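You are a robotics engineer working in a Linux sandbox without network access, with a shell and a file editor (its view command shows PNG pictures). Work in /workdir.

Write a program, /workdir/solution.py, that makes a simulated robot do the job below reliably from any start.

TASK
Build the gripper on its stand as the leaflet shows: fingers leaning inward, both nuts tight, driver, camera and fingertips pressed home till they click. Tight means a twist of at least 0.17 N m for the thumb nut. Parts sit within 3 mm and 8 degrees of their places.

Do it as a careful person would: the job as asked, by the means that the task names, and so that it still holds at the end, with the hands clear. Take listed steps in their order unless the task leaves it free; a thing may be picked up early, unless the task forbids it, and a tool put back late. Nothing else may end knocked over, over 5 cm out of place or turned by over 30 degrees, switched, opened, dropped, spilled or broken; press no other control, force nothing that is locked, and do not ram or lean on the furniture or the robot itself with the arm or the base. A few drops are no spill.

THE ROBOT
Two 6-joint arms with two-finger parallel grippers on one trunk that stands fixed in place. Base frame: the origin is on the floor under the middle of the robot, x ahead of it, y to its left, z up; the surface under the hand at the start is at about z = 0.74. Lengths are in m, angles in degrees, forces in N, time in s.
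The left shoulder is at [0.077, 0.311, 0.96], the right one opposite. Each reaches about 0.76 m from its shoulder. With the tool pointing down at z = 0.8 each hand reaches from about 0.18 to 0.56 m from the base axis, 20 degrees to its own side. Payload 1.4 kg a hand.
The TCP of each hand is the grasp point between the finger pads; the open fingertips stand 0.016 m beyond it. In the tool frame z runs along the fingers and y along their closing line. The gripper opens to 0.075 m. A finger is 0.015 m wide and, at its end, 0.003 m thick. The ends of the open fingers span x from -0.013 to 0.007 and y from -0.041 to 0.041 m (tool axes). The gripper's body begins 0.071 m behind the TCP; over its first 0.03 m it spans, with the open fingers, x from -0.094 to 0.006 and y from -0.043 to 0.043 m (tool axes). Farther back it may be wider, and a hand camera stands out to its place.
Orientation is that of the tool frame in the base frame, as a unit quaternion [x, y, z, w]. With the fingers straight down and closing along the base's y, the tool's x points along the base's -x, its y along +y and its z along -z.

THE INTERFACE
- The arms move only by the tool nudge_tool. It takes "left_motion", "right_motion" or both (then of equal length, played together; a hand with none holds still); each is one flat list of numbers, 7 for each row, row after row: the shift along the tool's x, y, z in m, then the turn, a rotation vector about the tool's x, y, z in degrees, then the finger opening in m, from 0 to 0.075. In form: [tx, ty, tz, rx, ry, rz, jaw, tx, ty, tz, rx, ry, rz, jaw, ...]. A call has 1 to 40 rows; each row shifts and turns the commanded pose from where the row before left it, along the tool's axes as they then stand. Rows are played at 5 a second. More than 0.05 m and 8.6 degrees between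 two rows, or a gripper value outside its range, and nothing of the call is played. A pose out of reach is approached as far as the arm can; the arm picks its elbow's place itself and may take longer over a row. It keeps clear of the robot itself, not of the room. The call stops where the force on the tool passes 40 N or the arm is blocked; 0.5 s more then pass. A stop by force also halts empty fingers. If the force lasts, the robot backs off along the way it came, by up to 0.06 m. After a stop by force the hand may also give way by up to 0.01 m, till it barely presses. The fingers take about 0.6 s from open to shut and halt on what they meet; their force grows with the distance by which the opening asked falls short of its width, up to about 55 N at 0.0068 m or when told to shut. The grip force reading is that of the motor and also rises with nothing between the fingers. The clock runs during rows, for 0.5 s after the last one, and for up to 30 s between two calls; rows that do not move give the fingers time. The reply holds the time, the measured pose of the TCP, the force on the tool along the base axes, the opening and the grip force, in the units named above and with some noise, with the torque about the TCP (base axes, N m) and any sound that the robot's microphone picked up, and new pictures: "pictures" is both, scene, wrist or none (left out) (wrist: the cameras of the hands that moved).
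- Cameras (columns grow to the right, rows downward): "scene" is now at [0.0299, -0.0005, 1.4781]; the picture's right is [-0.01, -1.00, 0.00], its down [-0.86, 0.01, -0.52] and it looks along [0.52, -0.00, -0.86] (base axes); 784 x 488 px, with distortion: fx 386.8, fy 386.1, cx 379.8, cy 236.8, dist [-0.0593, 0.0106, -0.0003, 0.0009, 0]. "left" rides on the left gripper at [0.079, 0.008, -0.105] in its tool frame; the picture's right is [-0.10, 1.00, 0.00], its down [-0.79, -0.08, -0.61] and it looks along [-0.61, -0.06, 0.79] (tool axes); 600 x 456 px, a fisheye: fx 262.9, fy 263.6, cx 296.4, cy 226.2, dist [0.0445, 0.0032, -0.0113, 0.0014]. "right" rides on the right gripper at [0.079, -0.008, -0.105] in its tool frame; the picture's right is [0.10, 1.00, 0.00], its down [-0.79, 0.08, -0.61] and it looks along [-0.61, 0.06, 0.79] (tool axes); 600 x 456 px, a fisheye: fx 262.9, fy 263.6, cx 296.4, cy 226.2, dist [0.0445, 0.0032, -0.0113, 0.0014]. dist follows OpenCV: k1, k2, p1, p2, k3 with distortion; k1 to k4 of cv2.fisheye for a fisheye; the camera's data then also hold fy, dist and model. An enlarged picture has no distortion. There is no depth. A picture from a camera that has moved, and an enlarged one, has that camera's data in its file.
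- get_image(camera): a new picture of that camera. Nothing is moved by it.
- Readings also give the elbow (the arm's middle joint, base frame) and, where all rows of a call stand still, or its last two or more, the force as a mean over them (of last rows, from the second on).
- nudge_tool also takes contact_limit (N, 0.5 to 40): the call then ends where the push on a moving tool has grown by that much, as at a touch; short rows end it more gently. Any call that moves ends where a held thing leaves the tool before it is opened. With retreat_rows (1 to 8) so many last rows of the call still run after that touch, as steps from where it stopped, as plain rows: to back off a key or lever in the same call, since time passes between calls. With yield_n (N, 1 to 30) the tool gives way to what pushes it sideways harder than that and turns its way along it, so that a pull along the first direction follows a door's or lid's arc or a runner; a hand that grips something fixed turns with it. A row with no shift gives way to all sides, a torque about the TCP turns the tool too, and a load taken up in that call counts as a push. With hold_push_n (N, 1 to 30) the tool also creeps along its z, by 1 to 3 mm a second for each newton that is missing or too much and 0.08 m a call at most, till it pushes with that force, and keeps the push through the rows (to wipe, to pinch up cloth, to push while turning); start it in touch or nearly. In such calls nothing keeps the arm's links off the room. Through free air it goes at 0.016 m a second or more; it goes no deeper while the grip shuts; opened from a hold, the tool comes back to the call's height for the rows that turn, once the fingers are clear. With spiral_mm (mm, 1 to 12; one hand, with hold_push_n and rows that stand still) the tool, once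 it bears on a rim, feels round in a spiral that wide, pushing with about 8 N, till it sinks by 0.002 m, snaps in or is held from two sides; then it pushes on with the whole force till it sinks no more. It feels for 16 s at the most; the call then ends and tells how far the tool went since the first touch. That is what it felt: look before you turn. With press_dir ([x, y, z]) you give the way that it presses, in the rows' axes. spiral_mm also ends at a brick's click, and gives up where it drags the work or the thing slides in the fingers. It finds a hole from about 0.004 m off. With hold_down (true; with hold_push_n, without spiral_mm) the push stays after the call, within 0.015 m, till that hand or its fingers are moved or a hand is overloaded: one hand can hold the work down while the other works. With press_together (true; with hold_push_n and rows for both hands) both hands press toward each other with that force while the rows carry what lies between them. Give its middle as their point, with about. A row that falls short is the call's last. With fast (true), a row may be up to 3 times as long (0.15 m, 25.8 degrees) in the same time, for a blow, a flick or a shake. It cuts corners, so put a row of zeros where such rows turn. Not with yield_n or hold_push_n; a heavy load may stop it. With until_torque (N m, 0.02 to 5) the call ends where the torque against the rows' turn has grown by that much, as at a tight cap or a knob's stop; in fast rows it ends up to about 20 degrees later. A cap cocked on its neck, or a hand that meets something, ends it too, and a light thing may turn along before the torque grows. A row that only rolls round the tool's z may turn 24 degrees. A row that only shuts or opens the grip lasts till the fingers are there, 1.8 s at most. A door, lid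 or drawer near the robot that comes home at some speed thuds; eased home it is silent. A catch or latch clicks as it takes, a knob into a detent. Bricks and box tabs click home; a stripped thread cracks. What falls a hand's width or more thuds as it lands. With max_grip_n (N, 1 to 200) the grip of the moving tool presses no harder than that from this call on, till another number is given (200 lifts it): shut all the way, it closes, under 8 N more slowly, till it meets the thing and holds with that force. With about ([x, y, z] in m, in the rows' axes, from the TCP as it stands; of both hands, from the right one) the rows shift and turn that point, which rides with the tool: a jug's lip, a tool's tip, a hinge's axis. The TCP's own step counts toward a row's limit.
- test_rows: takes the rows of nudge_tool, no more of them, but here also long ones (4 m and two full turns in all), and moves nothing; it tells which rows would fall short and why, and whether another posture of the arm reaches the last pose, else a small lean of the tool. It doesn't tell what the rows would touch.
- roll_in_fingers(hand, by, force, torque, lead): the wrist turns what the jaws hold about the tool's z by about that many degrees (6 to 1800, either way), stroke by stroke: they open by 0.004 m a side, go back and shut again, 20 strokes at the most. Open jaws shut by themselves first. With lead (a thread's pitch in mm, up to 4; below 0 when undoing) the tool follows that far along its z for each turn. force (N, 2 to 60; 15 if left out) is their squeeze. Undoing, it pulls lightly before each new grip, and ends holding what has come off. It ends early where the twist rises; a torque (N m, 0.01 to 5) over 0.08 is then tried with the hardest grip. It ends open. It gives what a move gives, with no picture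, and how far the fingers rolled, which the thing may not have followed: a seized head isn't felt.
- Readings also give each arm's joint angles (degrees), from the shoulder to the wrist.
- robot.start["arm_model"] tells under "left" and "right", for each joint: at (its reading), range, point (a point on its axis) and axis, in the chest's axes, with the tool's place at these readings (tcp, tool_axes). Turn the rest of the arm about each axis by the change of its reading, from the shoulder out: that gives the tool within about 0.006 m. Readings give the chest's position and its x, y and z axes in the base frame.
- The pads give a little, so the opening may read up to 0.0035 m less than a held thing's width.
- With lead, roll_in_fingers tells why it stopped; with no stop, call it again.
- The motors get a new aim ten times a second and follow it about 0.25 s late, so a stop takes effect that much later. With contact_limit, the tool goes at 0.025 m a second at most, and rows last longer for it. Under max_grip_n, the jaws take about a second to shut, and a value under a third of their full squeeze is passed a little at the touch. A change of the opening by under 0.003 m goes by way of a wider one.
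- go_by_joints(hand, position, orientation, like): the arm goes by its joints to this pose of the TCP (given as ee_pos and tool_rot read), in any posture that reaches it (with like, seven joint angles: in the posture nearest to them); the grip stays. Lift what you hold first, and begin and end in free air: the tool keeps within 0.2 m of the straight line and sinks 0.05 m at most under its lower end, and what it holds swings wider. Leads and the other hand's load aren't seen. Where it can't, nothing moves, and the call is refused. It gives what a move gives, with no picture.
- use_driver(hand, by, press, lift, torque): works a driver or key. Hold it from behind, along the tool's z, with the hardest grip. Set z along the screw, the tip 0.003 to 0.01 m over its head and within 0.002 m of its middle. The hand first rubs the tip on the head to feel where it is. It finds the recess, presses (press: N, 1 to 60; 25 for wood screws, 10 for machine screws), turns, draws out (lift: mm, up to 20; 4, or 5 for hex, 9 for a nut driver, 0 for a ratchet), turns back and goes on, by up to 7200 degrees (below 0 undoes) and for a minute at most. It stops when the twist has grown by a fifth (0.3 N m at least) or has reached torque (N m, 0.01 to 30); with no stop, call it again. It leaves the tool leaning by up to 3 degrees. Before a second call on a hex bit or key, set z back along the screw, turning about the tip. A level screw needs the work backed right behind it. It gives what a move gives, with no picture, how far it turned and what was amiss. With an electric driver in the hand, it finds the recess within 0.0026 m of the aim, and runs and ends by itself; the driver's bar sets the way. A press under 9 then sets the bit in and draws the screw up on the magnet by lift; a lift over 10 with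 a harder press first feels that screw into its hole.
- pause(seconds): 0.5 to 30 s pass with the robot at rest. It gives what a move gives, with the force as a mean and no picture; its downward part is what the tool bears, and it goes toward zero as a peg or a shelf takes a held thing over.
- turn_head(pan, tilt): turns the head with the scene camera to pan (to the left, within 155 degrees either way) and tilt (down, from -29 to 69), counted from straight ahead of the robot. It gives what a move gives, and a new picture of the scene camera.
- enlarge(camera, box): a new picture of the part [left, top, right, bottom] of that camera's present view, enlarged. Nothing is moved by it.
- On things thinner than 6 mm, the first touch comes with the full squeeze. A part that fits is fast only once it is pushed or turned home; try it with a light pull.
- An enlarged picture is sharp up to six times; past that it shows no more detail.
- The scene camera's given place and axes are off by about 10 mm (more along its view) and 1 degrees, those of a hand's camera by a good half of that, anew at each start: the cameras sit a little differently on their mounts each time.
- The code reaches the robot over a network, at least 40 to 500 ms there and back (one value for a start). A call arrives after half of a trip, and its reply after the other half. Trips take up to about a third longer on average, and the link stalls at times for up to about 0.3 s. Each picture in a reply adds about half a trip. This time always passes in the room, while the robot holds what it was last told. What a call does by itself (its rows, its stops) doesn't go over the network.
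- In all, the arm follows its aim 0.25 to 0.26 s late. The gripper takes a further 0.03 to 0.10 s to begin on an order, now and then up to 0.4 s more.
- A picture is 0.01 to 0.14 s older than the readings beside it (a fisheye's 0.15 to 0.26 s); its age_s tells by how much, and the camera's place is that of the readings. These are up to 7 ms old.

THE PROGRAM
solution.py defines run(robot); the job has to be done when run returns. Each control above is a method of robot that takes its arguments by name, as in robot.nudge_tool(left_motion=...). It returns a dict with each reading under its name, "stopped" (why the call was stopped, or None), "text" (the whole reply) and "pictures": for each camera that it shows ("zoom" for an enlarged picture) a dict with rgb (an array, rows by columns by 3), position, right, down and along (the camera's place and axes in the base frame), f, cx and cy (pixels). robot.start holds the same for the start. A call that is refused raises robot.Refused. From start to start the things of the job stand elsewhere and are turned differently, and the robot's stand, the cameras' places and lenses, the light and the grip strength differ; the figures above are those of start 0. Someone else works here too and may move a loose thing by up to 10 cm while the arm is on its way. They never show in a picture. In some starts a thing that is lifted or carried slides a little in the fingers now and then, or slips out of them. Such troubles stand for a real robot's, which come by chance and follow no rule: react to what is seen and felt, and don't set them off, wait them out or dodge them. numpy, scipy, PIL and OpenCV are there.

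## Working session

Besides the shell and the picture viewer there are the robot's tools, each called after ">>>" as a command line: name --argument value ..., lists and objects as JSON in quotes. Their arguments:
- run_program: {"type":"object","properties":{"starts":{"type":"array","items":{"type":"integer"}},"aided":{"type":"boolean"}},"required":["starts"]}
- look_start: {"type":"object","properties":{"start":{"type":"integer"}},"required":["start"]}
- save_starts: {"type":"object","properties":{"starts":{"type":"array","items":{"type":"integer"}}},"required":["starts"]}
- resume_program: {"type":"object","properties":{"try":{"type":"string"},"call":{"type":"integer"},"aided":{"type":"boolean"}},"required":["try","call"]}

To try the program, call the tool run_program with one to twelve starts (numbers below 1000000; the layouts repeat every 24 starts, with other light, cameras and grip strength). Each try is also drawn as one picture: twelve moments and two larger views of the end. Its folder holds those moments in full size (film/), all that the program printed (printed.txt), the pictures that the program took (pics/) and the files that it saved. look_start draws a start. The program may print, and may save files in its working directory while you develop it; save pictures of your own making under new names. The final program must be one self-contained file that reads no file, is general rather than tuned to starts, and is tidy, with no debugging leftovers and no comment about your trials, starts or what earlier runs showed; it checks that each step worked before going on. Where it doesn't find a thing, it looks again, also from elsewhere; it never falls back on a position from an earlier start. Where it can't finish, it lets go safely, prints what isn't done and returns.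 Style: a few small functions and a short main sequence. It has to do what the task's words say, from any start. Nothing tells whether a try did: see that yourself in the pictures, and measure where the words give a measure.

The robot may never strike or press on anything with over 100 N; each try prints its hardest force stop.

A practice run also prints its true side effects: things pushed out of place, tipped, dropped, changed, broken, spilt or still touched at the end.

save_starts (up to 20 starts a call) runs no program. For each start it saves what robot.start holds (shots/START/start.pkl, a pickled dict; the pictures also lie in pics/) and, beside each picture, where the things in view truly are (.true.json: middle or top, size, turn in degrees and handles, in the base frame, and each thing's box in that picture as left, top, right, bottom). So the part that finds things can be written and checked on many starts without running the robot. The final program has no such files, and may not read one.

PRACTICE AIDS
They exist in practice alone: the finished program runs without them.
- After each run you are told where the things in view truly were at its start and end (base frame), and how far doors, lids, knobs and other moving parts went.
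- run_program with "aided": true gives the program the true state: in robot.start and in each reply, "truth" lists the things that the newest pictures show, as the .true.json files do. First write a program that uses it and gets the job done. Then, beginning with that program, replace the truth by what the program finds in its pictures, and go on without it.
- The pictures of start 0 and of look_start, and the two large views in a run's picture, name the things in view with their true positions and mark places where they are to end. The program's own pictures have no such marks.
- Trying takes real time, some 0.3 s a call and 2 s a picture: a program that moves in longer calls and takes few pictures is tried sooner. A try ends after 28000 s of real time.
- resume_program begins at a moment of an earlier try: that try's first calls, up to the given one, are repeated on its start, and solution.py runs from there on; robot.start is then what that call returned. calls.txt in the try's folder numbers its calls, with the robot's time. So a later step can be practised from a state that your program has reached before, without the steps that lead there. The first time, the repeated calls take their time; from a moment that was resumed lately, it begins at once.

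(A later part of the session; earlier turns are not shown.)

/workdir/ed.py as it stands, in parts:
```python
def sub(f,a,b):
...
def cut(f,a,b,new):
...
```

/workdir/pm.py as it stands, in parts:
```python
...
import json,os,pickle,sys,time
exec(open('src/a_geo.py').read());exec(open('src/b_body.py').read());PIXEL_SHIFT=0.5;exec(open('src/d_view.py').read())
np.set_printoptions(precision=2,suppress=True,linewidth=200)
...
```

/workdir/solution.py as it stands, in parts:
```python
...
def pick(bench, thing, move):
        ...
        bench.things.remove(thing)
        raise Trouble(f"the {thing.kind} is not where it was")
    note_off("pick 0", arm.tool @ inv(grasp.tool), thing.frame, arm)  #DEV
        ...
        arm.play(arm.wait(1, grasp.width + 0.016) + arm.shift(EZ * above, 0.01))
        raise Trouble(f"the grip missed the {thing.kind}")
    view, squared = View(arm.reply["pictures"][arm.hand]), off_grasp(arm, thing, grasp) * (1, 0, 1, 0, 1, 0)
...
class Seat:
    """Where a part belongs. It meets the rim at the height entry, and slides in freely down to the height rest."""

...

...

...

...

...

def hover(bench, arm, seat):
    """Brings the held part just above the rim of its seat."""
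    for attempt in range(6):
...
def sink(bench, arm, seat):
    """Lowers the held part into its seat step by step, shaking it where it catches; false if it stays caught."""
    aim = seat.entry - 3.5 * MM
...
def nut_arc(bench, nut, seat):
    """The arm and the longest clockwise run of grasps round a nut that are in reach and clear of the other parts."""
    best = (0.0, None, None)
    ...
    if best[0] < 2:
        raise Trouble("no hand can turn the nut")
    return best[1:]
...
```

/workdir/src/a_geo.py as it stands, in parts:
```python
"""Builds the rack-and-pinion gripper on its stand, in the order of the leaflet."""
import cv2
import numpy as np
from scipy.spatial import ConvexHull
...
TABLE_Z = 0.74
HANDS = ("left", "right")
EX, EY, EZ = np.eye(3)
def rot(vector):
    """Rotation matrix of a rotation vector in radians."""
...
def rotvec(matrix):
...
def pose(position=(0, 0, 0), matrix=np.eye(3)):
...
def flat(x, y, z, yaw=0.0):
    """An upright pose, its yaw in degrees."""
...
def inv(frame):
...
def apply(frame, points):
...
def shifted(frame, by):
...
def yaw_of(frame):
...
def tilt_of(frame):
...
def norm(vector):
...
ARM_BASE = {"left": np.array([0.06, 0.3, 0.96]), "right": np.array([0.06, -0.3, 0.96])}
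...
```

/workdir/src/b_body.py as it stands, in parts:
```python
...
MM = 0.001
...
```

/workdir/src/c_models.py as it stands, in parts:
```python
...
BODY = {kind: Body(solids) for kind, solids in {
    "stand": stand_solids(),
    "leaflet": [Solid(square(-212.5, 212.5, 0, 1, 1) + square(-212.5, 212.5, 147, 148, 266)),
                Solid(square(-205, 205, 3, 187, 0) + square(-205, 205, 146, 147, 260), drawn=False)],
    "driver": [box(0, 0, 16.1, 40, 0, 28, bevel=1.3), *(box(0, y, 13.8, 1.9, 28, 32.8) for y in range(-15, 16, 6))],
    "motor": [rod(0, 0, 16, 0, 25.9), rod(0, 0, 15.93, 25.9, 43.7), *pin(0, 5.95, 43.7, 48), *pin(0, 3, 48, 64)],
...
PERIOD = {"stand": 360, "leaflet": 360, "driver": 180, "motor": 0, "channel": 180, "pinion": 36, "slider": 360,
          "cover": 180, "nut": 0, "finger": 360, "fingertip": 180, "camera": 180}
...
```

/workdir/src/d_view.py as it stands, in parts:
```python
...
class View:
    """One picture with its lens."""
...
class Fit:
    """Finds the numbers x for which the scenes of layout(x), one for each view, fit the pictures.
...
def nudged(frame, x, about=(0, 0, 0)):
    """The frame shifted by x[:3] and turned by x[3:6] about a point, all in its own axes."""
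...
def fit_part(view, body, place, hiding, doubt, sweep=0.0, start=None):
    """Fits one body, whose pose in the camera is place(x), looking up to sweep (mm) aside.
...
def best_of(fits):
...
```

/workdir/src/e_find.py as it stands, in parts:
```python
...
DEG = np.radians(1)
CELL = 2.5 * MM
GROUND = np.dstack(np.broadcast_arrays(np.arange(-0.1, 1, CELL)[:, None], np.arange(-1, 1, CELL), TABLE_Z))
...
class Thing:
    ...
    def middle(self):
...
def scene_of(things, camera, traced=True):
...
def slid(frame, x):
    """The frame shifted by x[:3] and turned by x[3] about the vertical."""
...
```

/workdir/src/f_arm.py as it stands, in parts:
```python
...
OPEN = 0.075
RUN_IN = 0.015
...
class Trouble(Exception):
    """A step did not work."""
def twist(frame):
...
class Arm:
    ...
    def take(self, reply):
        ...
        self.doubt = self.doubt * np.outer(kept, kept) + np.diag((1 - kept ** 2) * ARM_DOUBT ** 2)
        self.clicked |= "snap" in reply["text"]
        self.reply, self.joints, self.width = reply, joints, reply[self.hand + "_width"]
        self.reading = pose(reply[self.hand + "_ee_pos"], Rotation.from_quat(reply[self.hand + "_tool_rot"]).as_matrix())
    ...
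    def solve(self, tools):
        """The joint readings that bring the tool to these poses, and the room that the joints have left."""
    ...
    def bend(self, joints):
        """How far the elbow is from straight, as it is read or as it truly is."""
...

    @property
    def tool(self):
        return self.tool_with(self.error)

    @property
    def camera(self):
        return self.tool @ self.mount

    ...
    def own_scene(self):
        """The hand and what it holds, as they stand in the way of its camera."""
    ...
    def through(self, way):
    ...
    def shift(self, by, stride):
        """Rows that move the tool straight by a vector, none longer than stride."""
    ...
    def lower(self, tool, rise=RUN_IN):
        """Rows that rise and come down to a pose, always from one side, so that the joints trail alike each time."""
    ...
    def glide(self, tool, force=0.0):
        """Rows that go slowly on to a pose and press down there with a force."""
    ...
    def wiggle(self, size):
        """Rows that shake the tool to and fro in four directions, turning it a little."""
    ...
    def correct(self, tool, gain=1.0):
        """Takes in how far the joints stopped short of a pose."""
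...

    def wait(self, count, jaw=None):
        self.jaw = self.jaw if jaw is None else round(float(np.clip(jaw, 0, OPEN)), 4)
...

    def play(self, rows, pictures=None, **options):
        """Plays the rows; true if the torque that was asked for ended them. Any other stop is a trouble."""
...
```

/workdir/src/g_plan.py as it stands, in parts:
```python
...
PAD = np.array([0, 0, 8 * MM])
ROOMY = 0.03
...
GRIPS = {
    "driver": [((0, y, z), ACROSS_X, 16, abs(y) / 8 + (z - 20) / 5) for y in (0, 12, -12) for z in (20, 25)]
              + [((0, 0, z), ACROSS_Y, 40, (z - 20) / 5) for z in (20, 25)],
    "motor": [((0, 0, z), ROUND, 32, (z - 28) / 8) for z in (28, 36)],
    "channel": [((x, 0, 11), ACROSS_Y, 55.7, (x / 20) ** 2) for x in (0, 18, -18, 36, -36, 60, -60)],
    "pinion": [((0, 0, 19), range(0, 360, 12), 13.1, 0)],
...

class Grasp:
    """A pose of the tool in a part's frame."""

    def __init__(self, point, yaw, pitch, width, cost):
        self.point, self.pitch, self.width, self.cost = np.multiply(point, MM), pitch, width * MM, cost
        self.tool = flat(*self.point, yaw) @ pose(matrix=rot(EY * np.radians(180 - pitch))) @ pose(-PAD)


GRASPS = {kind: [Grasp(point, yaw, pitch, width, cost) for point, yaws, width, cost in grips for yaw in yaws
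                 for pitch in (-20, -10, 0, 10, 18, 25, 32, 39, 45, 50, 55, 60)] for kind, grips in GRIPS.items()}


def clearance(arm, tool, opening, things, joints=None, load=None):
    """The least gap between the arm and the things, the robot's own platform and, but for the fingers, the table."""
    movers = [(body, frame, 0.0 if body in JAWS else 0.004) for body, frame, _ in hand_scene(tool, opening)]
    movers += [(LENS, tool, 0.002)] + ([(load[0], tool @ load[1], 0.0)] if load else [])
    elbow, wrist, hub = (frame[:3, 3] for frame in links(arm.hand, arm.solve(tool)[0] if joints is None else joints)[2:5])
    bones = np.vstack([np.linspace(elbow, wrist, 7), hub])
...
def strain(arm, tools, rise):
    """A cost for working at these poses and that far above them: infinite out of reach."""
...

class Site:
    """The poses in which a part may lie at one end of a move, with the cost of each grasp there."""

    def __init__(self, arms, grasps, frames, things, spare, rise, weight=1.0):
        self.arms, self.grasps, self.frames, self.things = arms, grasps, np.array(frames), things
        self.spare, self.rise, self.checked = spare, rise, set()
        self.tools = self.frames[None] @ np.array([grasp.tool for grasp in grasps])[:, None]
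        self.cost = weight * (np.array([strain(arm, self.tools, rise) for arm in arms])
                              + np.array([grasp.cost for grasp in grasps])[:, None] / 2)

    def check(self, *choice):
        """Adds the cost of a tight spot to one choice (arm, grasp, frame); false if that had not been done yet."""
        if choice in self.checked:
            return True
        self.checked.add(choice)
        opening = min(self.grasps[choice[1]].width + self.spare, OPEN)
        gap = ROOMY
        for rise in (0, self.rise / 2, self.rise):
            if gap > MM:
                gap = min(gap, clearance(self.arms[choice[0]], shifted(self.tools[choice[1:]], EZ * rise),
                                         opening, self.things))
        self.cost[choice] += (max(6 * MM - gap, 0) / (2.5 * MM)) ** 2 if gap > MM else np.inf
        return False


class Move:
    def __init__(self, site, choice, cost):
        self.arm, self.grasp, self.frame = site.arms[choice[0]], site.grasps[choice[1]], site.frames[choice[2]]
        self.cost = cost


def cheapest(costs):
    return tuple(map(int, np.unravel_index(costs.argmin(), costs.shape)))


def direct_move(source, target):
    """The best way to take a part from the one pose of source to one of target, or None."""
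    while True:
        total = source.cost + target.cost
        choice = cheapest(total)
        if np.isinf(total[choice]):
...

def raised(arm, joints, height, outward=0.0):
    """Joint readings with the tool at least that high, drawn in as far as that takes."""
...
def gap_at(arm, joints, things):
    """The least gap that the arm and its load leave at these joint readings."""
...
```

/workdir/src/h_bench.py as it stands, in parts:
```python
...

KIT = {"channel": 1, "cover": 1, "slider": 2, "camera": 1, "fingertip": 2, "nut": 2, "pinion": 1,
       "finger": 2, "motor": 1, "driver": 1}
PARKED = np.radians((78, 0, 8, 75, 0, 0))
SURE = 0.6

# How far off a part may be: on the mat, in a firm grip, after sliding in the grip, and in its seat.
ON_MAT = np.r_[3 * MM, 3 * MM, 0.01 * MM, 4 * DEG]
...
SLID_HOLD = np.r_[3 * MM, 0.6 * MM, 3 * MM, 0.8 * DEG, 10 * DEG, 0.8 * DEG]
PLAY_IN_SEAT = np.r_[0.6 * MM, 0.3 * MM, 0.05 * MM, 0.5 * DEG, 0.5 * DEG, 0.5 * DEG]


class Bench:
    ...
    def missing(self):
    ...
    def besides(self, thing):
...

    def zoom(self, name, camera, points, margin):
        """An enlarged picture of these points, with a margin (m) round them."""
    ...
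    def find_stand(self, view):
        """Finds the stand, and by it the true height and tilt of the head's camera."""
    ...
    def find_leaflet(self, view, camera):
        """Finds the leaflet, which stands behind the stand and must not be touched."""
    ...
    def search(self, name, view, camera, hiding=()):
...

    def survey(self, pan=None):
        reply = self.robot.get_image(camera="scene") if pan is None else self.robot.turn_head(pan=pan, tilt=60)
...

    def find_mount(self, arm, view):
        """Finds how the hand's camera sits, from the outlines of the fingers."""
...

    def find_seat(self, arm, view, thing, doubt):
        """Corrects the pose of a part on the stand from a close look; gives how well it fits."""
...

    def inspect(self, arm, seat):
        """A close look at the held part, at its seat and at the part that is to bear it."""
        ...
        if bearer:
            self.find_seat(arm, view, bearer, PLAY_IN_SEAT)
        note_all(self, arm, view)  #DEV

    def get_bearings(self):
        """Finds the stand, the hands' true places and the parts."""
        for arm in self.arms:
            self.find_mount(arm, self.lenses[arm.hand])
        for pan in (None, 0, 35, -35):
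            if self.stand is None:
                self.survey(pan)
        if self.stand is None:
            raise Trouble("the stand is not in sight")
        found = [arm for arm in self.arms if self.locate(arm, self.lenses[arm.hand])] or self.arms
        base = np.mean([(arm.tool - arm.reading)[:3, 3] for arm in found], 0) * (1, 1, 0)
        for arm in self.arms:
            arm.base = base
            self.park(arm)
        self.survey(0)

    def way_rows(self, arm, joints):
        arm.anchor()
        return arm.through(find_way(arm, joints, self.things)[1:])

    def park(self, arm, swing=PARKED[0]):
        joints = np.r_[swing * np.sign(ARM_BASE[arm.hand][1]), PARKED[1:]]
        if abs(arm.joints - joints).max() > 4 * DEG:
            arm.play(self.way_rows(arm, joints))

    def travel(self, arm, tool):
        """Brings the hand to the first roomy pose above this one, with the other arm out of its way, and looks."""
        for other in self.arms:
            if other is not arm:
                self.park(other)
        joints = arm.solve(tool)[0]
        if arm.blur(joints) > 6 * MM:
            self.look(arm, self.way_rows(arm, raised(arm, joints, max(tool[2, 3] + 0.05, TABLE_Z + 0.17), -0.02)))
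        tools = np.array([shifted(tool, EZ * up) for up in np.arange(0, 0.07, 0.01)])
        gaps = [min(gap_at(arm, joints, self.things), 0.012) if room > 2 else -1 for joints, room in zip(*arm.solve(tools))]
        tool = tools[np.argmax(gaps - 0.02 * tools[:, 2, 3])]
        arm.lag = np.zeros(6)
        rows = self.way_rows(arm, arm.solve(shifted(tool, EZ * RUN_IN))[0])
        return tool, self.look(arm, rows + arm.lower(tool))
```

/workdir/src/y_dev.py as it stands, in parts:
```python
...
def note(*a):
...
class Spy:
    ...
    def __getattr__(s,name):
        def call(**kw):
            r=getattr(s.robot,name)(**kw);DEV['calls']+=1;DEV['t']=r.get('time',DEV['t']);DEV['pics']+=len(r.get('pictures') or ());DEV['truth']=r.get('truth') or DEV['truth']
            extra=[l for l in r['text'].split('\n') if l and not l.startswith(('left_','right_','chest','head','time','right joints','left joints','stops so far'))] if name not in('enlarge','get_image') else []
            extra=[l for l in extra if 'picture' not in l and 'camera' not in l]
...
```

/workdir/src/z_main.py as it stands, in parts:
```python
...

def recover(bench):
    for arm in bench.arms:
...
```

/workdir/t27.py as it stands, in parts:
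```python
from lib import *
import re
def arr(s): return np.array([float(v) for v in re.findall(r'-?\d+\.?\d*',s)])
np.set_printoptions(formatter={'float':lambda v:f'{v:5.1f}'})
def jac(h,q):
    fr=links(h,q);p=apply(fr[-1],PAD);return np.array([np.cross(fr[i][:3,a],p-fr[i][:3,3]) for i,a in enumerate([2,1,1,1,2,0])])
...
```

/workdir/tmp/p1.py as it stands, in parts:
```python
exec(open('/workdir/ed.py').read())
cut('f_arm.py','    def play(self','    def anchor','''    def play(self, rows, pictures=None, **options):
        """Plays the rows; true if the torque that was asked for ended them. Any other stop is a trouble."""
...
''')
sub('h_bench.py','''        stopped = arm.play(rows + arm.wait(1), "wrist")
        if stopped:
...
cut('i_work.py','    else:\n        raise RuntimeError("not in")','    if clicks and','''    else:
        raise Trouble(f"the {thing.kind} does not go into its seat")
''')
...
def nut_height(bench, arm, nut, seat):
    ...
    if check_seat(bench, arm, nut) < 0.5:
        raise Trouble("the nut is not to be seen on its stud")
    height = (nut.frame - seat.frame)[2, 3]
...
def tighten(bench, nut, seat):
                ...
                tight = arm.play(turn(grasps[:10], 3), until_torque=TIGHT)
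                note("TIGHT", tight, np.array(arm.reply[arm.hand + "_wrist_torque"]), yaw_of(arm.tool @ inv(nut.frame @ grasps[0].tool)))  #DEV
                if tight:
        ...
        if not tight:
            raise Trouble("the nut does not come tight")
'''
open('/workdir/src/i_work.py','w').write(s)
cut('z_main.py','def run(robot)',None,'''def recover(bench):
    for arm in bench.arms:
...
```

View /workdir/tmp/m.png

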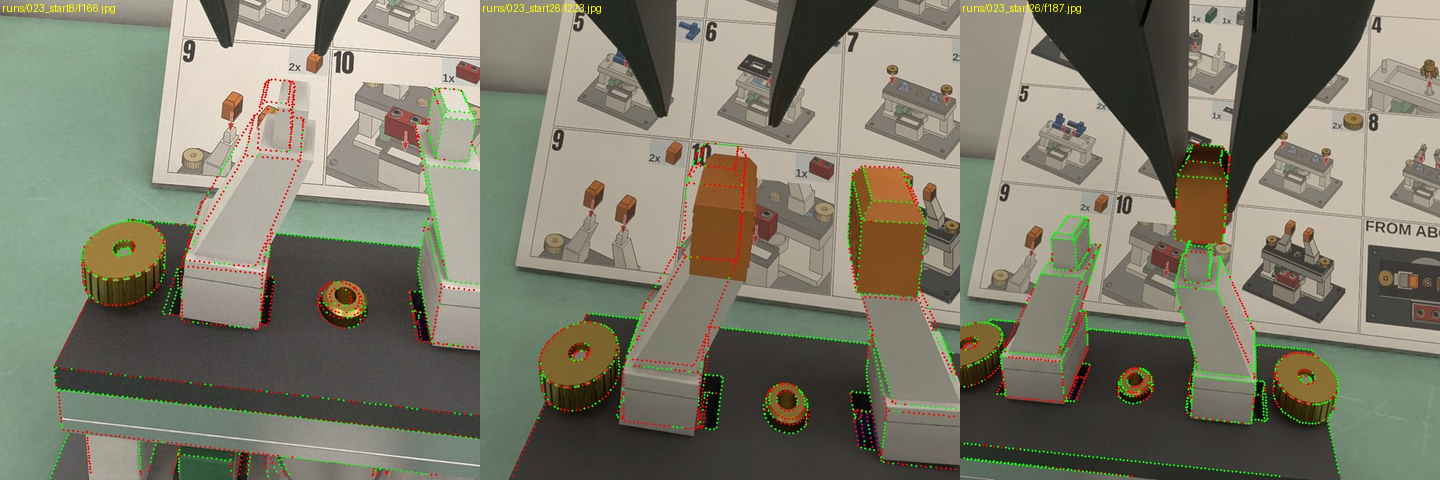

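```bash
cd /workdir && cp -r src tmp/src_023 && cat > tmp/p2.py <<'EOF'
exec(open('/workdir/ed.py').read())
# ---- planner
cut('g_plan.py','class Grasp:','def clearance','''class Grasp:
    """A pose of the tool in a part's frame."""

    def __init__(self, tool, width, cost=0.0):
        self.tool, self.width, self.cost, self.point = tool, width, cost, apply(tool, PAD)


def grasp_at(point, yaw, pitch, width, cost):
    tool = flat(*np.multiply(point, MM), yaw) @ pose(matrix=rot(EY * (180 - pitch) * DEG)) @ pose(-PAD)
    return Grasp(tool, width * MM, cost)


GRASPS = {kind: [grasp_at(point, yaw, pitch, width, cost) for point, yaws, width, cost in grips for yaw in yaws
                 for pitch in (-20, -10, 0, 10, 18, 25, 32, 39, 45, 50, 55, 60)] for kind, grips in GRIPS.items()}


''')
cut('g_plan.py','class Site:','def raised','''class Site:
    """The poses in which a part may lie at one end of a move, with the cost of each arm and grasp there."""

    def __init__(self, arms, grasps, frames, things, spare, rise, weight=1.0):
        self.arms, self.grasps, self.frames, self.things = arms, grasps, np.array(frames), things
        self.spare, self.rise, self.checked = np.broadcast_to(spare, len(frames)), rise, set()
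        self.tools = self.frames[None] @ np.array([grasp.tool for grasp in grasps])[:, None]
        self.cost = weight * (np.array([strain(arm, self.tools, rise) for arm in arms])
                              + np.array([grasp.cost for grasp in grasps])[:, None] / 2)

    def check(self, arm, grasp, frame):
        """Adds the cost of a tight spot to one choice; false if that had not been done yet."""
        if (arm, grasp, frame) in self.checked:
            return True
        self.checked.add((arm, grasp, frame))
        gap, opening = ROOMY, min(self.grasps[grasp].width + self.spare[frame], OPEN)
        for rise in (0, self.rise / 2, self.rise):
            if gap > MM:
                tool = shifted(self.tools[grasp, frame], EZ * rise)
                gap = min(gap, clearance(self.arms[arm], tool, opening, self.things))
        self.cost[arm, grasp, frame] += (max(6 * MM - gap, 0) / (2.5 * MM)) ** 2 if gap > MM else np.inf
        return False


def cheapest(costs):
    return tuple(map(int, np.unravel_index(costs.argmin(), costs.shape)))


class Move:
    """The arm and grasp that best suit all the sites, and the pose at the first. With none, the cost is infinite."""

    def __init__(self, *sites):
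        while True:
            total = sum(site.cost.min(2) for site in sites)
            arm, grasp = cheapest(total)
            frames = [int(site.cost[arm, grasp].argmin()) for site in sites]
            if np.isinf(total.min()) or all(site.check(arm, grasp, frame) for site, frame in zip(sites, frames)):
                break
        first, self.cost = sites[0], total.min()
        self.arm, self.grasp, self.frame = first.arms[arm], first.grasps[grasp], first.frames[frames[0]]
        self.opening = self.grasp.width + first.spare[frames[0]]


def best_stop(held, anew, target):
    """The pose on the mat in which to leave a held part so that a new grasp can bring it to the target."""
    while True:
        onward = anew.cost + target.cost.min(2, keepdims=True)
        total = held.cost[0, 0] + np.minimum(onward.min((0, 1)), 50)
        stop = int(total.argmin())
        choice = cheapest(onward[..., stop])
        if np.isinf(total[stop]):
            raise Trouble("there is no room on the mat")
        if all([held.check(0, 0, stop), anew.check(*choice, stop), target.check(*choice, *cheapest(target.cost[choice]))]):
            return held.frames[stop]


''')
# ---- arm
sub('f_arm.py','''        self.clicked |= "snap" in reply["text"]
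''','''        for sound in re.findall(r"\\b(snap|pop)\\b", reply["text"]):
            self.clicked = sound == "snap"
''')
sub('a_geo.py','import cv2\n','import re\n\nimport cv2\n')
sub('f_arm.py','''    def wait(self''','''    def centre(self, tool, gain):
        """Takes in how far the hand stopped aside of a pose, with a gain for each of x, y and z."""
        self.correct(shifted(self.tool, np.multiply(gain, apply(tool, PAD) - apply(self.tool, PAD))))

    def wait(self''')
# ---- bench
sub('h_bench.py','''# How far off a part may be: on the mat, in a firm grip, after sliding in the grip, and in its seat.''','''# How far off a part may be: on the mat, in a firm grip, after sliding in the grip, in its seat, and moved there.''')
sub('h_bench.py','''0.5 * DEG, 0.5 * DEG, 0.5 * DEG]
''','''0.5 * DEG, 0.5 * DEG, 0.5 * DEG]
MOVED_IN_SEAT = np.r_[3 * MM, 0.6 * MM, 0.1 * MM, 1.5 * DEG, 1.5 * DEG, 1.5 * DEG]
''')
cut('h_bench.py','    def find_seat','    def inspect','''    def find_seat(self, arm, view, thing, lift=0.0):
        """Corrects the pose of a part on the stand, whose height is unsure by lift; gives how well it fits."""
        back, hiding = inv(arm.camera), self.hiding(arm, [thing])

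        def fitted(doubt, sweep=0, tilt=0):
            return fit_part(view, thing.body, lambda x: back @ nudged(thing.frame, x), hiding,
                            doubt + np.eye(6)[2] * lift, sweep, (0, 0, 0, 0, tilt * DEG, 0))

        best = best_of([fitted(PLAY_IN_SEAT), fitted(PLAY_IN_SEAT, 5)])
        for tilt in (0, -2.5, 2.5, -5, 5):
            if best.quality < 0.75:
                fit = fitted(MOVED_IN_SEAT, 8 + 2 * lift / MM, tilt)
                best = fit if fit.quality > best.quality + 0.05 else best
        note("  seat", thing.kind, best.quality, best.x[:3] * 1000, best.x[3:6] / DEG, best.x[6] * 100)  #DEV
        if best.quality > 0.5:
            thing.frame = nudged(thing.frame, best.x)
        return best.quality

''')
sub('h_bench.py','self.find_seat(arm, view, bearer, PLAY_IN_SEAT)','self.find_seat(arm, view, bearer)')
cut('h_bench.py','    def survey','    def find_mount','''    def survey(self, pan=0):
        """Looks over the bench with the head."""
        view = View(self.robot.turn_head(pan=pan, tilt=60)["pictures"]["scene"])
        if self.stand is None:
            self.find_stand(view)
        else:
            fit = Fit([view], lambda x: [scene_of(self.things, view.told @ nudged(self.head_error, x))],
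                      [0.01] * 3 + [0.7 * DEG] * 3, 5, 12)
            self.head_error = nudged(self.head_error, fit.x * (fit.quality > 0.5))
        if self.stand is not None:
            if self.leaflet_quality < 0.8:
                self.find_leaflet(view, view.told @ self.head_error)
            self.search("scene", view, view.told @ self.head_error)

''')
cut('h_bench.py','    def get_bearings','    def way_rows','''    def get_bearings(self):
        """Finds the stand, the parts and the hands' true places."""
        for arm in self.arms:
            self.find_mount(arm, self.lenses[arm.hand])
            self.park(arm)
        for pan in (0, 30, -30, 0):
            if self.stand is None:
                self.survey(pan)
        if self.stand is None:
            raise Trouble("the stand is not in sight")
        offsets = []
        for arm in self.arms:
            parked = arm.reply
            arm.take(self.robot.start)
            if self.locate(arm, self.lenses[arm.hand]):
                offsets.append((arm.tool - arm.reading)[:3, 3] * (1, 1, 0))
            arm.take(parked)
        for arm in self.arms:
            arm.base = np.mean(offsets or [arm.base], 0)
        if self.missing():
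            self.look_round()

    def look_round(self, kinds=KIT):
        """Looks for missing parts of these kinds: with the head, then with each hand from several places."""
        def lacking():
            return set(kinds) & set(self.missing())

        for arm in self.arms:
            self.park(arm)
        for pan in (0, 35, -35):
            if lacking():
                self.survey(pan)
        for arm in sorted(self.arms, key=lambda arm: norm(ARM_BASE[arm.hand] - self.stand.middle)):
            for posture in LOOKOUTS:
                if lacking():
                    self.park(arm, posture)
                    self.search(arm.hand, self.look(arm, arm.wait(1)), arm.camera, arm.own_scene())
            self.park(arm)

''')
cut('h_bench.py','    def park','    def travel','''    def park(self, arm, posture=LOOKOUTS[0]):
        joints = np.radians(posture) * np.r_[np.sign(ARM_BASE[arm.hand][1]), [1] * 5]
        if abs(arm.joints - joints).max() > 4 * DEG and gap_at(arm, joints, self.things) > 0.02:
            arm.play(self.way_rows(arm, joints))

''')
sub('h_bench.py','PARKED = np.radians((78, 0, 8, 75, 0, 0))','''# Postures of the left arm from which its camera overlooks the mat; in the first it is out of the way.
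LOOKOUTS = [(78, 0, 8, 75, 0, 0), (45, 0, 8, 60, 0, 0), (5, 0, 8, 60, 0, 0), (-35, 0, 8, 60, 0, 0),
            (-25, 32, -35, 60, 0, 0), (0, 32, -35, 60, 0, 0), (30, 32, -35, 60, 0, 0)]''')
sub('h_bench.py','''    def zoom(self''','''    def loose(self, kind):
        return [thing for thing in self.things if thing.loose and thing.kind == kind]

    def zoom(self''')
EOF
python tmp/p2.py && cat > src/i_work.py <<'EOF'


# ---------------------------------------------------------------- taking parts and leaving them on the mat

RELAY_COST = 7.0
SKEWS = np.array([0, 8, -8, 16, -16, 24, -24, 32, -32])


class Seat:
    """Where a part belongs. It meets the rim at the height entry, and slides in freely down to the height rest."""

    def __init__(self, kind, base, relative, entry=0.0, rest=0.0):
        self.kind, self.base, self.relative, self.entry, self.rest = kind, base, relative, entry, rest
        self.clicks = kind in ("driver", "fingertip", "camera")

    @property
    def frame(self):
        return self.base.frame @ self.relative

    def tool(self, arm, height):
        return shifted(self.frame, self.frame[:3, 2] * height) @ inv(arm.hold)

    def height(self, frame):
        """How high a part in this pose is above the seat, at its highest corner."""
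        corners = BODY[self.kind].corners
        return (apply(inv(self.frame) @ frame, corners) - corners)[:, 2].max()

    def aside(self, frame):
        off = twist(inv(self.frame) @ frame)
        turn = off[3:] * (0.4, 0.4, 0.8 * bool(PERIOD[self.kind]))
        return np.hypot(norm(off[:2]), norm(turn) * BODY[self.kind].radius)

    def site(self, arms, grasps, things):
        frames = [self.frame @ flat(0, 0, 0, yaw) for yaw in range(0, 360, PERIOD[self.kind] or 15)]
        return Site(arms, grasps, frames, things, 0.006, self.entry + 0.03)


def source_site(bench, thing, planned=()):
    """The ways to take a part. On the mat the jaws may meet it askew, and turn it square as they shut."""
    skews = SKEWS if PERIOD[thing.kind] > 90 and thing.frame[2, 3] < TABLE_Z + 0.005 else SKEWS[:1]
    site = Site(bench.arms, GRASPS[thing.kind], [thing.frame @ flat(0, 0, 0, skew) for skew in skews],
                bench.besides(thing) + list(planned), 0.016 + 0.5 * MM * abs(skews), 0.045, 0.6)
    site.cost += np.outer([0.2 + 20 * norm(grasp.point[:2]) for grasp in site.grasps], abs(skews))
    return site


def choose(bench, seat):
    """The part to take next for a seat, and how: straight to the seat if that is easy enough."""
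    options = []
    for thing in bench.loose(seat.kind):
        source, target = source_site(bench, thing), seat.site(bench.arms, GRASPS[seat.kind], bench.besides(thing))
        direct, first = Move(source, target), Move(source)
        urge = 100 * (norm((thing.frame - seat.frame)[:3, 3]) < 0.05)
        options += [(direct.cost - urge, thing, direct), (first.cost + Move(target).cost + RELAY_COST - urge, thing, first)]
    cost, thing, move = min(options, key=lambda option: option[0], default=(np.inf, None, None))
    if np.isinf(cost):
        raise Trouble(f"no {seat.kind} is in sight and within reach")
    return thing, move


def off_grasp(arm, tool):
    """The shift and turn from the tool to a pose, at the pads and in the tool's axes."""
    return twist(pose(-PAD) @ inv(arm.tool) @ tool @ pose(PAD))


def reach_for(bench, arm, thing, approach):
    """Brings the open jaws round a part, to a pose in the part's frame."""
    above = (apply(thing.frame, thing.body.corners) - apply(thing.frame @ approach, PAD))[:, 2].max() + 0.012
    tool, view = bench.travel(arm, shifted(thing.frame @ approach, EZ * (above + 0.006)))
    seen = bench.refit(arm, view, thing) > 0.55
    seen = seen or bench.locate(arm, view, [thing]) and bench.refit(arm, view, thing) > 0.55
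    note_off("pick 0", arm.tool @ inv(approach), thing.frame, arm)  #DEV
    for attempt in range(6):
        if not seen:
            thing.loose and bench.things.remove(thing)
            raise Trouble(f"the {thing.kind} is not where it was")
        arm.correct(tool, max(1 - 0.2 * attempt, 0.6))
        tool = thing.frame @ approach
        if arm.solve(tool)[1] < 2 or clearance(arm, tool, arm.jaw, bench.besides(thing)) < 0:
            break
        view = bench.look(arm, arm.lower(tool, RUN_IN if attempt else max(above, RUN_IN)))
        seen = bench.refit(arm, view, thing) > 0.45
        note_off("pick 1", arm.tool @ inv(approach), thing.frame, arm)  #DEV
        if seen and norm(off_grasp(arm, thing.frame @ approach)[:3] * (1, 0.7, 1)) < (2 + 0.4 * attempt) * MM:
            return
    raise Trouble(f"the hand does not get round the {thing.kind}")


def grip(bench, thing, move):
    """Shuts the jaws on a part and finds how it sits in them."""
    arm, grasp = move.arm, move.grasp
    note("=====", thing.kind, True, arm.hand, round(tilt_of(-grasp.tool)), grasp.point * 1000, grasp.width * 1000, move.cost, "skew", yaw_of(inv(thing.frame) @ move.frame))  #DEV
    approach = inv(thing.frame) @ move.frame @ grasp.tool
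    arm.wait(0, move.opening)
    reach_for(bench, arm, thing, approach)
    arm.play(arm.wait(1, 0.0), "wrist", max_grip_n=200)
    squared = nudged(arm.tool, off_grasp(arm, thing.frame @ approach) * (1, 0, 1, 0, 1, 0), PAD) @ inv(grasp.tool)
    thing.frame = slid(thing.frame, (*(squared - thing.frame)[:2, 3], 0, rotvec(squared @ inv(thing.frame))[2]))
    view = View(arm.reply["pictures"][arm.hand])
    bench.locate(arm, view, [other for other in bench.landmarks(arm) if other is not thing])
    bench.refit(arm, view, thing)
    note("  hold", off_grasp(arm, thing.frame @ grasp.tool) * np.r_[[1000] * 3, [1 / DEG] * 3], (arm.width - grasp.width) * 1000)  #DEV
    if abs(arm.width - grasp.width + MM) > 3 * MM:
        arm.play(arm.wait(1, move.opening))
        raise Trouble(f"the grip missed the {thing.kind}")
    arm.hold = nudged(np.eye(4), off_grasp(arm, thing.frame @ grasp.tool) * (1, 1, 1, 0, 1, 0), PAD) @ inv(grasp.tool)
    arm.held, arm.hold_quality, arm.clicked = thing, 1.0, False
    bench.things.remove(thing)


def pick(bench, thing, move):
    grip(bench, thing, move)
    move.arm.play(move.arm.shift(EZ * 0.045, 0.012))


def release(bench, arm, frame):
    """Lets go of the held part, which should be in this pose, and looks closely at it."""
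    thing, arm.held = arm.held, None
    spare = next(spare for spare in (0.014, 0.01, 0.007, 0.005)
                 if spare < 0.006 or clearance(arm, arm.tool, arm.width + spare, bench.things) > 2 * MM)
    thing.frame = frame
    bench.things.append(thing)
    top = apply(frame, thing.body.corners)[:, 2].max()
    arm.play(arm.wait(1, arm.width + spare) + arm.shift(EZ * (top - arm.tool[2, 3] + 0.032), 0.006) + arm.wait(2))
    return check_seat(bench, arm, thing)


def check_seat(bench, arm, thing):
    """Finds the pose of a part just below the hand; false if it is not there."""
    for lift in (MM, 5 * MM):
        view = bench.close_look(arm, apply(thing.frame, thing.body.corners), max(0.012, 0.06 - thing.body.radius) + 2 * lift,
                                [other for other in bench.landmarks(arm) if other is not thing])
        quality = bench.find_seat(arm, view, thing, lift)
        note_all(bench, arm, view)  #DEV
        if quality > SURE:
            break
    return quality > 0.5


def held_grasp(arm):
    return [arm], [Grasp(inv(arm.hold), arm.width + MM)]


def set_down(bench, arm, seat):
    """Leaves the held part on a free spot of the mat, from which it is easy to bring to its seat."""
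    body, back = arm.held.body, inv(bench.stand.frame)
    free = cv2.distanceTransform(bench.mat.astype(np.uint8), cv2.DIST_L2, 5) * CELL
    spots = [spot for spot in GROUND[::16, ::16][free[::16, ::16] > body.radius + 0.015]
             if spot[0] > 0.24 and apply(back, spot)[1] < 0.02 and norm(apply(back, spot)) < 0.42
             and all(other.body.gap(apply(inv(other.frame), [spot]), 1) > body.radius + 0.03 for other in bench.things)]
    frames = [flat(*spot, yaw) @ pose(-body.middle * (1, 1, 0))
              for spot in spots for yaw in range(0, 360, 30 if PERIOD[seat.kind] else 60)]
    if not frames:
        raise Trouble("there is no room on the mat")
    frame = best_stop(Site(*held_grasp(arm), frames, bench.things, 0.016, 0.045, 0.6),
                      Site(bench.arms, GRASPS[seat.kind], frames, bench.things, 0.016, 0.045, 0.6),
                      seat.site(bench.arms, GRASPS[seat.kind], bench.things))
    note("! down", seat.kind, (frame[:2, 3] * 1000).round())  #DEV
    stop = Seat(seat.kind, bench.stand, back @ frame)
    arm.correct(bench.travel(arm, stop.tool(arm, 0.014))[0])
    bench.inspect(arm, stop)
    for _ in range(3):
        bench.look(arm, arm.lower(stop.tool(arm, -MM)))
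        if stop.height(arm.load) < 2.5 * MM:
            break
        arm.correct(stop.tool(arm, -MM), 0.8)
    release(bench, arm, flat(*arm.load[:2, 3], TABLE_Z, yaw_of(arm.load)))


# ---------------------------------------------------------------- putting parts in their seats

def hover(bench, arm, seat):
    """Brings the held part just above the rim of its seat."""
    for attempt in range(6):
        aim = seat.tool(arm, seat.entry + 3 * MM)
        arm.play(arm.lower(aim) + arm.wait(1))
        bench.inspect(arm, seat)
        arm.correct(aim, 0.85 if attempt == 0 else 0.55)
        note_off("put 1", arm.load, seat.frame, arm)  #DEV
        if seat.aside(arm.load) < (0.9 + 0.1 * attempt) * MM:
            return


def sink(bench, arm, seat):
    """Lowers the held part into its seat step by step, shaking it where it catches; false if it stays caught."""
    aim, enough = seat.entry - 3.5 * MM, seat.entry - 3 * MM if seat.clicks else seat.rest + 1.5 * MM
    for _ in range(12):
        arm.play(arm.glide(seat.tool(arm, aim)) + arm.wait(1))
        wanted = max(aim + 2.5 * MM, enough)
        if seat.height(arm.load) > wanted or aim > seat.entry - 4 * MM or aim < enough:
            bench.inspect(arm, seat)
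        note_off("put 2", arm.load, seat.frame, arm)  #DEV
        for size in (2 * MM, 3 * MM):
            if seat.height(arm.load) > wanted:
                aim = seat.height(arm.load) - 3.5 * MM
                wanted = max(aim + 2.2 * MM, enough)
                arm.play(arm.glide(seat.tool(arm, aim)) + arm.wiggle(size) + arm.wait(1))
                bench.inspect(arm, seat)
                note_off("put 3", arm.load, seat.frame, arm)  #DEV
        height = seat.height(arm.load)
        if height > wanted or height < enough:
            break
        aim = max(height - (10 * MM if height < seat.entry - 2 * MM else 5 * MM), seat.rest - 1.5 * MM)
    return seat.height(arm.load) < enough


def press(arm, seat):
    """Presses the held part home, harder and harder until it clicks, then eases off without pulling."""
    for force in (6, 14, 21, 28, 34):
        arm.play(arm.glide(seat.tool(arm, 0.0), force) + (arm.wiggle(MM) if force > 25 else []) + arm.wait(1))
        note_off("put 4", arm.load, seat.frame, arm)  #DEV
        if arm.clicked:
            break
        arm.centre(seat.tool(arm, 0.0), (0.6, 0.6, 0))
    if force > 9:
        arm.play(arm.glide(seat.tool(arm, 0.0), 9))


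def leave(bench, arm, seat):
    """Lets go of the part in its seat and checks that it sits there."""
    thing, level = arm.held, seat.rest * (not arm.clicked)
    found = release(bench, arm, shifted(seat.frame, EZ * level))
    note_off("SEAT", thing.frame, seat.frame, arm)  #DEV
    sits = found and seat.height(thing.frame) < level + 2.5 * MM and seat.aside(thing.frame) < 6 * MM
    if not (sits or arm.clicked):
        found or bench.things.remove(thing)
        raise Trouble(f"the {thing.kind} does not sit right")
    if thing.kind in ("channel", "pinion", "cover", "nut") or arm.clicked and seat.base is bench.stand:
        thing.frame = shifted(seat.frame, EZ * level)


def put(bench, arm, seat):
    """Puts the held part in its seat, and presses it home if it is one that clicks."""
    thing = arm.held
    aim, _ = bench.travel(arm, seat.tool(arm, seat.entry + 0.012))
    bench.inspect(arm, seat)
    note_off("put 0", arm.load, seat.frame, arm)  #DEV
    arm.correct(aim)
    for _ in range(4):
        tool = seat.tool(arm, 0.0)
        if arm.solve(tool)[1] < 1 or clearance(arm, tool, arm.width + 0.005, bench.things) < 0:
            raise Trouble(f"the {thing.kind} cannot reach its seat as it is held")
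        hover(bench, arm, seat)
        if sink(bench, arm, seat):
            break
        arm.play(arm.glide(seat.tool(arm, seat.entry + 3 * MM)))
    else:
        raise Trouble(f"the {thing.kind} does not go into its seat")
    for attempt in range(3):
        if attempt:
            move = Move(Site(bench.arms, GRASPS[thing.kind], [thing.frame], bench.besides(thing), 0.012, 0.045))
            arm = move.arm
            grip(bench, thing, move)
        if seat.clicks:
            press(arm, seat)
        leave(bench, arm, seat)
        if arm.clicked or not seat.clicks:
            thing.loose = False
            return thing
    raise Trouble(f"the {thing.kind} does not click")


# ---------------------------------------------------------------- turning the nuts

LEAD, NUT_OPENING, TIGHT = 1.0 * MM, 0.036, 0.32


def nut_arc(bench, nut, seat):
    """The arm and the longest clockwise run of grasps round a nut that are in reach and clear of the other parts."""
    best = (0.0, None, None)
    for arm in bench.arms:
        for pitch in (10, 18, 25, 32, 39):
            grasps = np.array([grasp_at((0, 0, 12), yaw, pitch, 0, 0).tool for yaw in range(720, 0, -8)])
            joints, room = arm.solve(seat.frame @ grasps)
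            room = np.minimum(room, arm.solve(shifted(seat.frame, EZ * 0.02) @ grasps)[1] + 1)
            free = np.tile([spare > 6 and clearance(arm, tool, NUT_OPENING, bench.besides(nut)) > 4 * MM
                            for tool, spare in zip(seat.frame @ grasps[:45], room)], 2)
            first = 0
            for last in range(90):
                if not free[last] or not free[last - 1] or abs(joints[last] - joints[last - 1]).max() > 30 * DEG:
                    first = last + (not free[last])
                if last > first:
                    worth = (last - first) * (1 - pitch / 60) * min(room[first:last + 1].mean() / 12, 1)
                    best = max(best, (worth, arm, grasps[first:last + 1]), key=lambda item: item[0])
    if best[0] < 1:
        raise Trouble("no hand can turn the nut")
    return best[1:]


def stroke(arm, tools, grip_force, parts=1, **options):
    """Turns a nut through these poses of the tool and goes back with open jaws; true if its twist ended the turn."""
    def rows(poses, count):
        joints = arm.solve(poses)[0] + arm.lag
        return arm.through([way for a, b in zip(joints, joints[1:]) for way in np.linspace(a, b, count + 1)[1:]])

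    arm.play(arm.wait(1, 0.0), max_grip_n=grip_force)
    if abs(arm.width - 23 * MM) > 2 * MM:
        arm.play(arm.wait(1, NUT_OPENING))
        raise Trouble("the grip missed the nut")
    stopped = arm.play(rows(tools, parts) + arm.wait(1) + arm.wait(1, NUT_OPENING), **options)
    note("TIGHT" if options else "turn", stopped, off_grasp(arm, tools[-1])[:3] * 1000, np.array(arm.reply[arm.hand + "_wrist_torque"]), yaw_of(arm.tool @ inv(tools[0])))  #DEV
    if not stopped:
        arm.centre(tools[-1], 0.25)
        arm.play(rows(tools[::-1], 1))
        arm.centre(tools[0], 0.25)
    return stopped


def screw_down(bench, nut, seat):
    """Runs a nut down with a light grip, then turns it with a hard one until it withstands the twist."""
    arm, grasps = nut_arc(bench, nut, seat)
    drop = LEAD * (len(grasps) - 1) / 45
    arm.wait(0, NUT_OPENING)
    arm.centre(bench.travel(arm, shifted(nut.frame @ grasps[0], EZ * RUN_IN))[0], 1.0)
    arm.play(arm.lower(nut.frame @ grasps[0]))
    for _ in range(12 + int(seat.rest / drop / 4)):
        if not check_seat(bench, arm, nut):
            raise Trouble("the nut is not to be seen on its stud")
        height = (nut.frame - seat.frame)[2, 3]
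        nut.frame = shifted(seat.frame, EZ * max(height, 0))
        note("NUT", height * 1000, off_grasp(arm, nut.frame @ grasps[0])[:3] * 1000, arm.hand, tilt_of(-grasps[0]), len(grasps))  #DEV
        if height > 0.4 * MM:
            for _ in range(int(np.clip((height - 0.15 * MM) / drop, 1, 6))):
                nut.frame = shifted(nut.frame, -EZ * drop)
                stroke(arm, nut.frame @ grasps, 12)
        if height < 0.7 * MM and stroke(arm, nut.frame @ grasps[:10], 200, 3, until_torque=TIGHT):
            arm.play(arm.wait(1, NUT_OPENING) + arm.shift(EZ * 0.03, 0.006))
            return
    raise Trouble("the nut does not come tight")
EOF
cat > tmp/p3.py <<'EOF'
exec(open('/workdir/ed.py').read())
sub('f_arm.py','''    @property
    def goal(self)''','''    @property
    def load(self):
        """The pose of the held part."""
        return self.tool @ self.hold

    @property
    def goal(self)''')
cut('z_main.py','def recover',None,'''def seat_of(step, stand, built):
    kind, on, (x, y, z, yaw), entry, rest = step
    return Seat(kind, built[on] if on else stand, flat(x * MM, y * MM, z * MM, yaw), entry * MM, rest * MM)


def back_off(bench, seat):
    """Brings the hands clear after a trouble, leaving a held part on the mat."""
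    for arm in bench.arms:
        if not arm.held and arm.width < 3 * MM:
            arm.wait(0, 0.02)
        if arm.tool[2, 3] < TABLE_Z + 0.2:
            arm.play(arm.shift(EZ * 0.045, 0.005))
        if arm.held:
            set_down(bench, arm, seat)
        bench.park(arm)


def persist(bench, seat, action, *arguments):
    """Does an action until it succeeds, beginning anew after each trouble."""
    for attempt in range(8):
        try:
            if attempt:
                back_off(bench, seat)
            return action(bench, *arguments, seat)
        except (Trouble, bench.robot.Refused) as trouble:
            print("trouble:", trouble)
            note("TROUBLE", trouble)  #DEV
    raise Trouble(f"the {seat.kind} gave too much trouble")


def make_room(bench, planned, seat):
    """Moves the parts for a seat that the planned ones would put out of reach."""
    for thing in bench.loose(seat.kind):
        now = Move(source_site(bench, thing))
        if Move(source_site(bench, thing, planned)).cost > now.cost + RELAY_COST:
            pick(bench, thing, now)
            set_down(bench, now.arm, seat)


def fit(bench, seat):
    """Brings a part into its seat, by way of the mat where one grasp will not do; gives the part."""
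    for _ in range(3):
        bench.survey()
        if not bench.loose(seat.kind):
            bench.look_round([seat.kind])
        thing, move = choose(bench, seat)
        arm = move.arm
        pick(bench, thing, move)
        onward = Move(seat.site(*held_grasp(arm), bench.things))
        if onward.cost < Move(seat.site(bench.arms, GRASPS[seat.kind], bench.things)).cost + RELAY_COST + 1:
            arm.hold = arm.hold @ inv(onward.frame) @ seat.frame
            return put(bench, arm, seat)
        set_down(bench, arm, seat)
    raise Trouble(f"no grasp brings the {seat.kind} to its seat")


def build(bench, built):
    bench.get_bearings()
    note("missing", bench.missing())  #DEV
    dev_save("s", bench, built)  #DEV
    planned = []
    for step in STEPS:
        seat = seat_of(step, bench.stand, planned)
        persist(bench, seat, make_room, planned)
        planned.append(Thing(seat.kind, seat.frame))
    for step in STEPS:
        dev_save(len(built), bench, built)  #DEV
        seat = seat_of(step, bench.stand, built)
        thing = persist(bench, seat, fit)
        for _ in range(2 * (seat.kind == "nut")):
            persist(bench, seat, screw_down, thing)
        built.append(thing)


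def run(robot):
    robot = Spy(robot)  #DEV
    bench, built = Bench(robot), []
    try:
        build(bench, built)
        for arm in bench.arms:
            bench.park(arm)
    except Exception:
        note(traceback.format_exc())
    dev_end()  #DEV
''')
sub('y_dev.py',"DEV['truth']=r.get('truth') or DEV['truth']\n","DEV['truth']=r.get('truth') or DEV['truth'];watch(r)\n")
open('/workdir/src/y_dev.py','a').write('''def watch(r):
    seen=DEV.setdefault('seen',[]);tcps=[np.array(r[h+'_ee_pos']) for h in HANDS if h+'_ee_pos' in r] or DEV.get('tcps',[]);DEV['tcps']=tcps
    for t in r.get('truth') or []:
        n,c=t['name'].split()[-1],np.array(t['centre'])
        if n not in KIT or t['foot_top_z'][0]>.745 or any(norm(c-p)<.06 for p in tcps): continue
        old=[norm(c-p) for k,p in seen if k==n]
        if not old or min(old)>.004:
            if len(old)>=KIT[n]: note('! moved',n,round(min(old)*1000),'to',(c[:2]*1000).round(),'tilt',t.get('tilt'))
            seen.append((n,c))
''')
EOF
python tmp/p3.py; ./mk.sh; cat > t14.py <<'EOF'
exec(open('lib.py').read());exec(open('src/z_main.py').read())
LAY=pickle.load(open('tmp/lay2.pkl','rb'));note=lambda*a:None
FIX={13:(435,-100,68,213,-3),17:(535,-100,0,200,0),18:(485,-50,60,200,0)}
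class R: pass
for s in eval(sys.argv[1]):
    r=R();r.start=pickle.load(open(f'shots/{s}/start.pkl','rb'));b=Bench(r);b.things=[Thing(*x) for x in LAY[s]];b.stand=b.things[0];line=[];t0=time.time()
    if s in FIX: x,y,u,v,w=FIX[s];b.stand.frame=flat(x*MM,y*MM,.74,-90);b.things[-1].frame=b.stand.frame@flat(u*MM,v*MM,0,w)
    planned=[];early=[]
    def d(th,m): return f'{m.arm.hand[0]}{tilt_of(-m.grasp.tool):.0f}'+(f's{yaw_of(inv(th.frame)@m.frame):.0f}' if abs(yaw_of(inv(th.frame)@m.frame))>1 else '')+f'b{m.arm.bend(m.arm.solve(m.frame@m.grasp.tool)[0])/DEG:.0f}/{m.cost:.1f}'
    for st in STEPS:
        seat=seat_of(st,b.stand,planned)
        for th in b.loose(seat.kind):
            now=Move(source_site(b,th))
            if Move(source_site(b,th,planned)).cost>now.cost+RELAY_COST: line.append('EARLY-'+th.kind+':'+d(th,now));b.things.remove(th)
        planned.append(Thing(seat.kind,seat.frame))
    built=[]
    for st in STEPS:
        seat=seat_of(st,b.stand,built);th=Thing(seat.kind,seat.frame)
        if b.loose(seat.kind):
            try:
                t,m=choose(b,seat);b.things.remove(t);tg=Move(seat.site([m.arm],[m.grasp],b.things));best=Move(seat.site(b.arms,GRASPS[seat.kind],b.things))
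                rel=tg.cost>best.cost+RELAY_COST+1
                if rel or m.cost>5.5: line.append(('RELAY-' if rel else '')+seat.kind+':'+d(t,m)+f'>{best.cost if rel else tg.cost:.1f}')
            except Trouble: line.append('FAIL-'+seat.kind+str((b.loose(seat.kind)[0].middle[:2]*1000).round()))
        th.loose=False;b.things.append(th);built.append(th)
    print(s,' '.join(line),f'{time.time()-t0:.0f}s',flush=True)
EOF
(python t14.py "range(0,24,2)" > tmp/a.txt 2>&1 & python t14.py "range(1,24,2)" > tmp/b.txt 2>&1; wait); sort -n tmp/a.txt tmp/b.txt
```

```text
1822 solution.py
0 driver:l55s-16b15/20.8>6.2 pinion:l45b36/7.4>5.5 RELAY-slider:r10b75/0.0>0.4 cover:r45b121/7.2>5.8 finger:r60b33/8.6>4.7 finger:r50b101/6.4>4.4 36s
1 finger:r39s8b38/6.7>1.4 31s
2  36s
3  25s
4  22s
5 camera:r39s-24b35/8.5>2.0 25s
6 EARLY-fingertip:r25b45/0.5 pinion:r39b35/6.3>4.6 RELAY-camera:r50s-8b32/4.2>1.9 28s
7  26s
8  26s
9  25s
10  19s
11 EARLY-nut:r45b49/1.3 driver:l45b68/5.7>4.3 RELAY-channel:l10b76/0.0>1.7 FAIL-fingertip[635. -63.] 26s
12  19s
13  22s
14 RELAY-finger:r10b104/0.0>1.1 19s
15  18s
16  41s
17 RELAY-channel:l10b85/0.0>1.7 pinion:l45b62/6.8>5.6 RELAY-slider:l10b108/0.0>0.4 slider:l50b133/6.3>4.6 fingertip:r45b18/6.3>2.7 FAIL-fingertip[512. -73.] 43s
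18  22s
19  26s
20 EARLY-nut:l25b34/1.1 RELAY-finger:r45b49/1.3>0.9 fingertip:l45s-8b21/7.8>2.7 31s
21 RELAY-finger:r45b48/1.8>0.0 24s
22 finger:r55b29/7.8>4.0 camera:l45s24b33/9.6>2.7 22s
23 EARLY-nut:l25b56/0.2 30s
```

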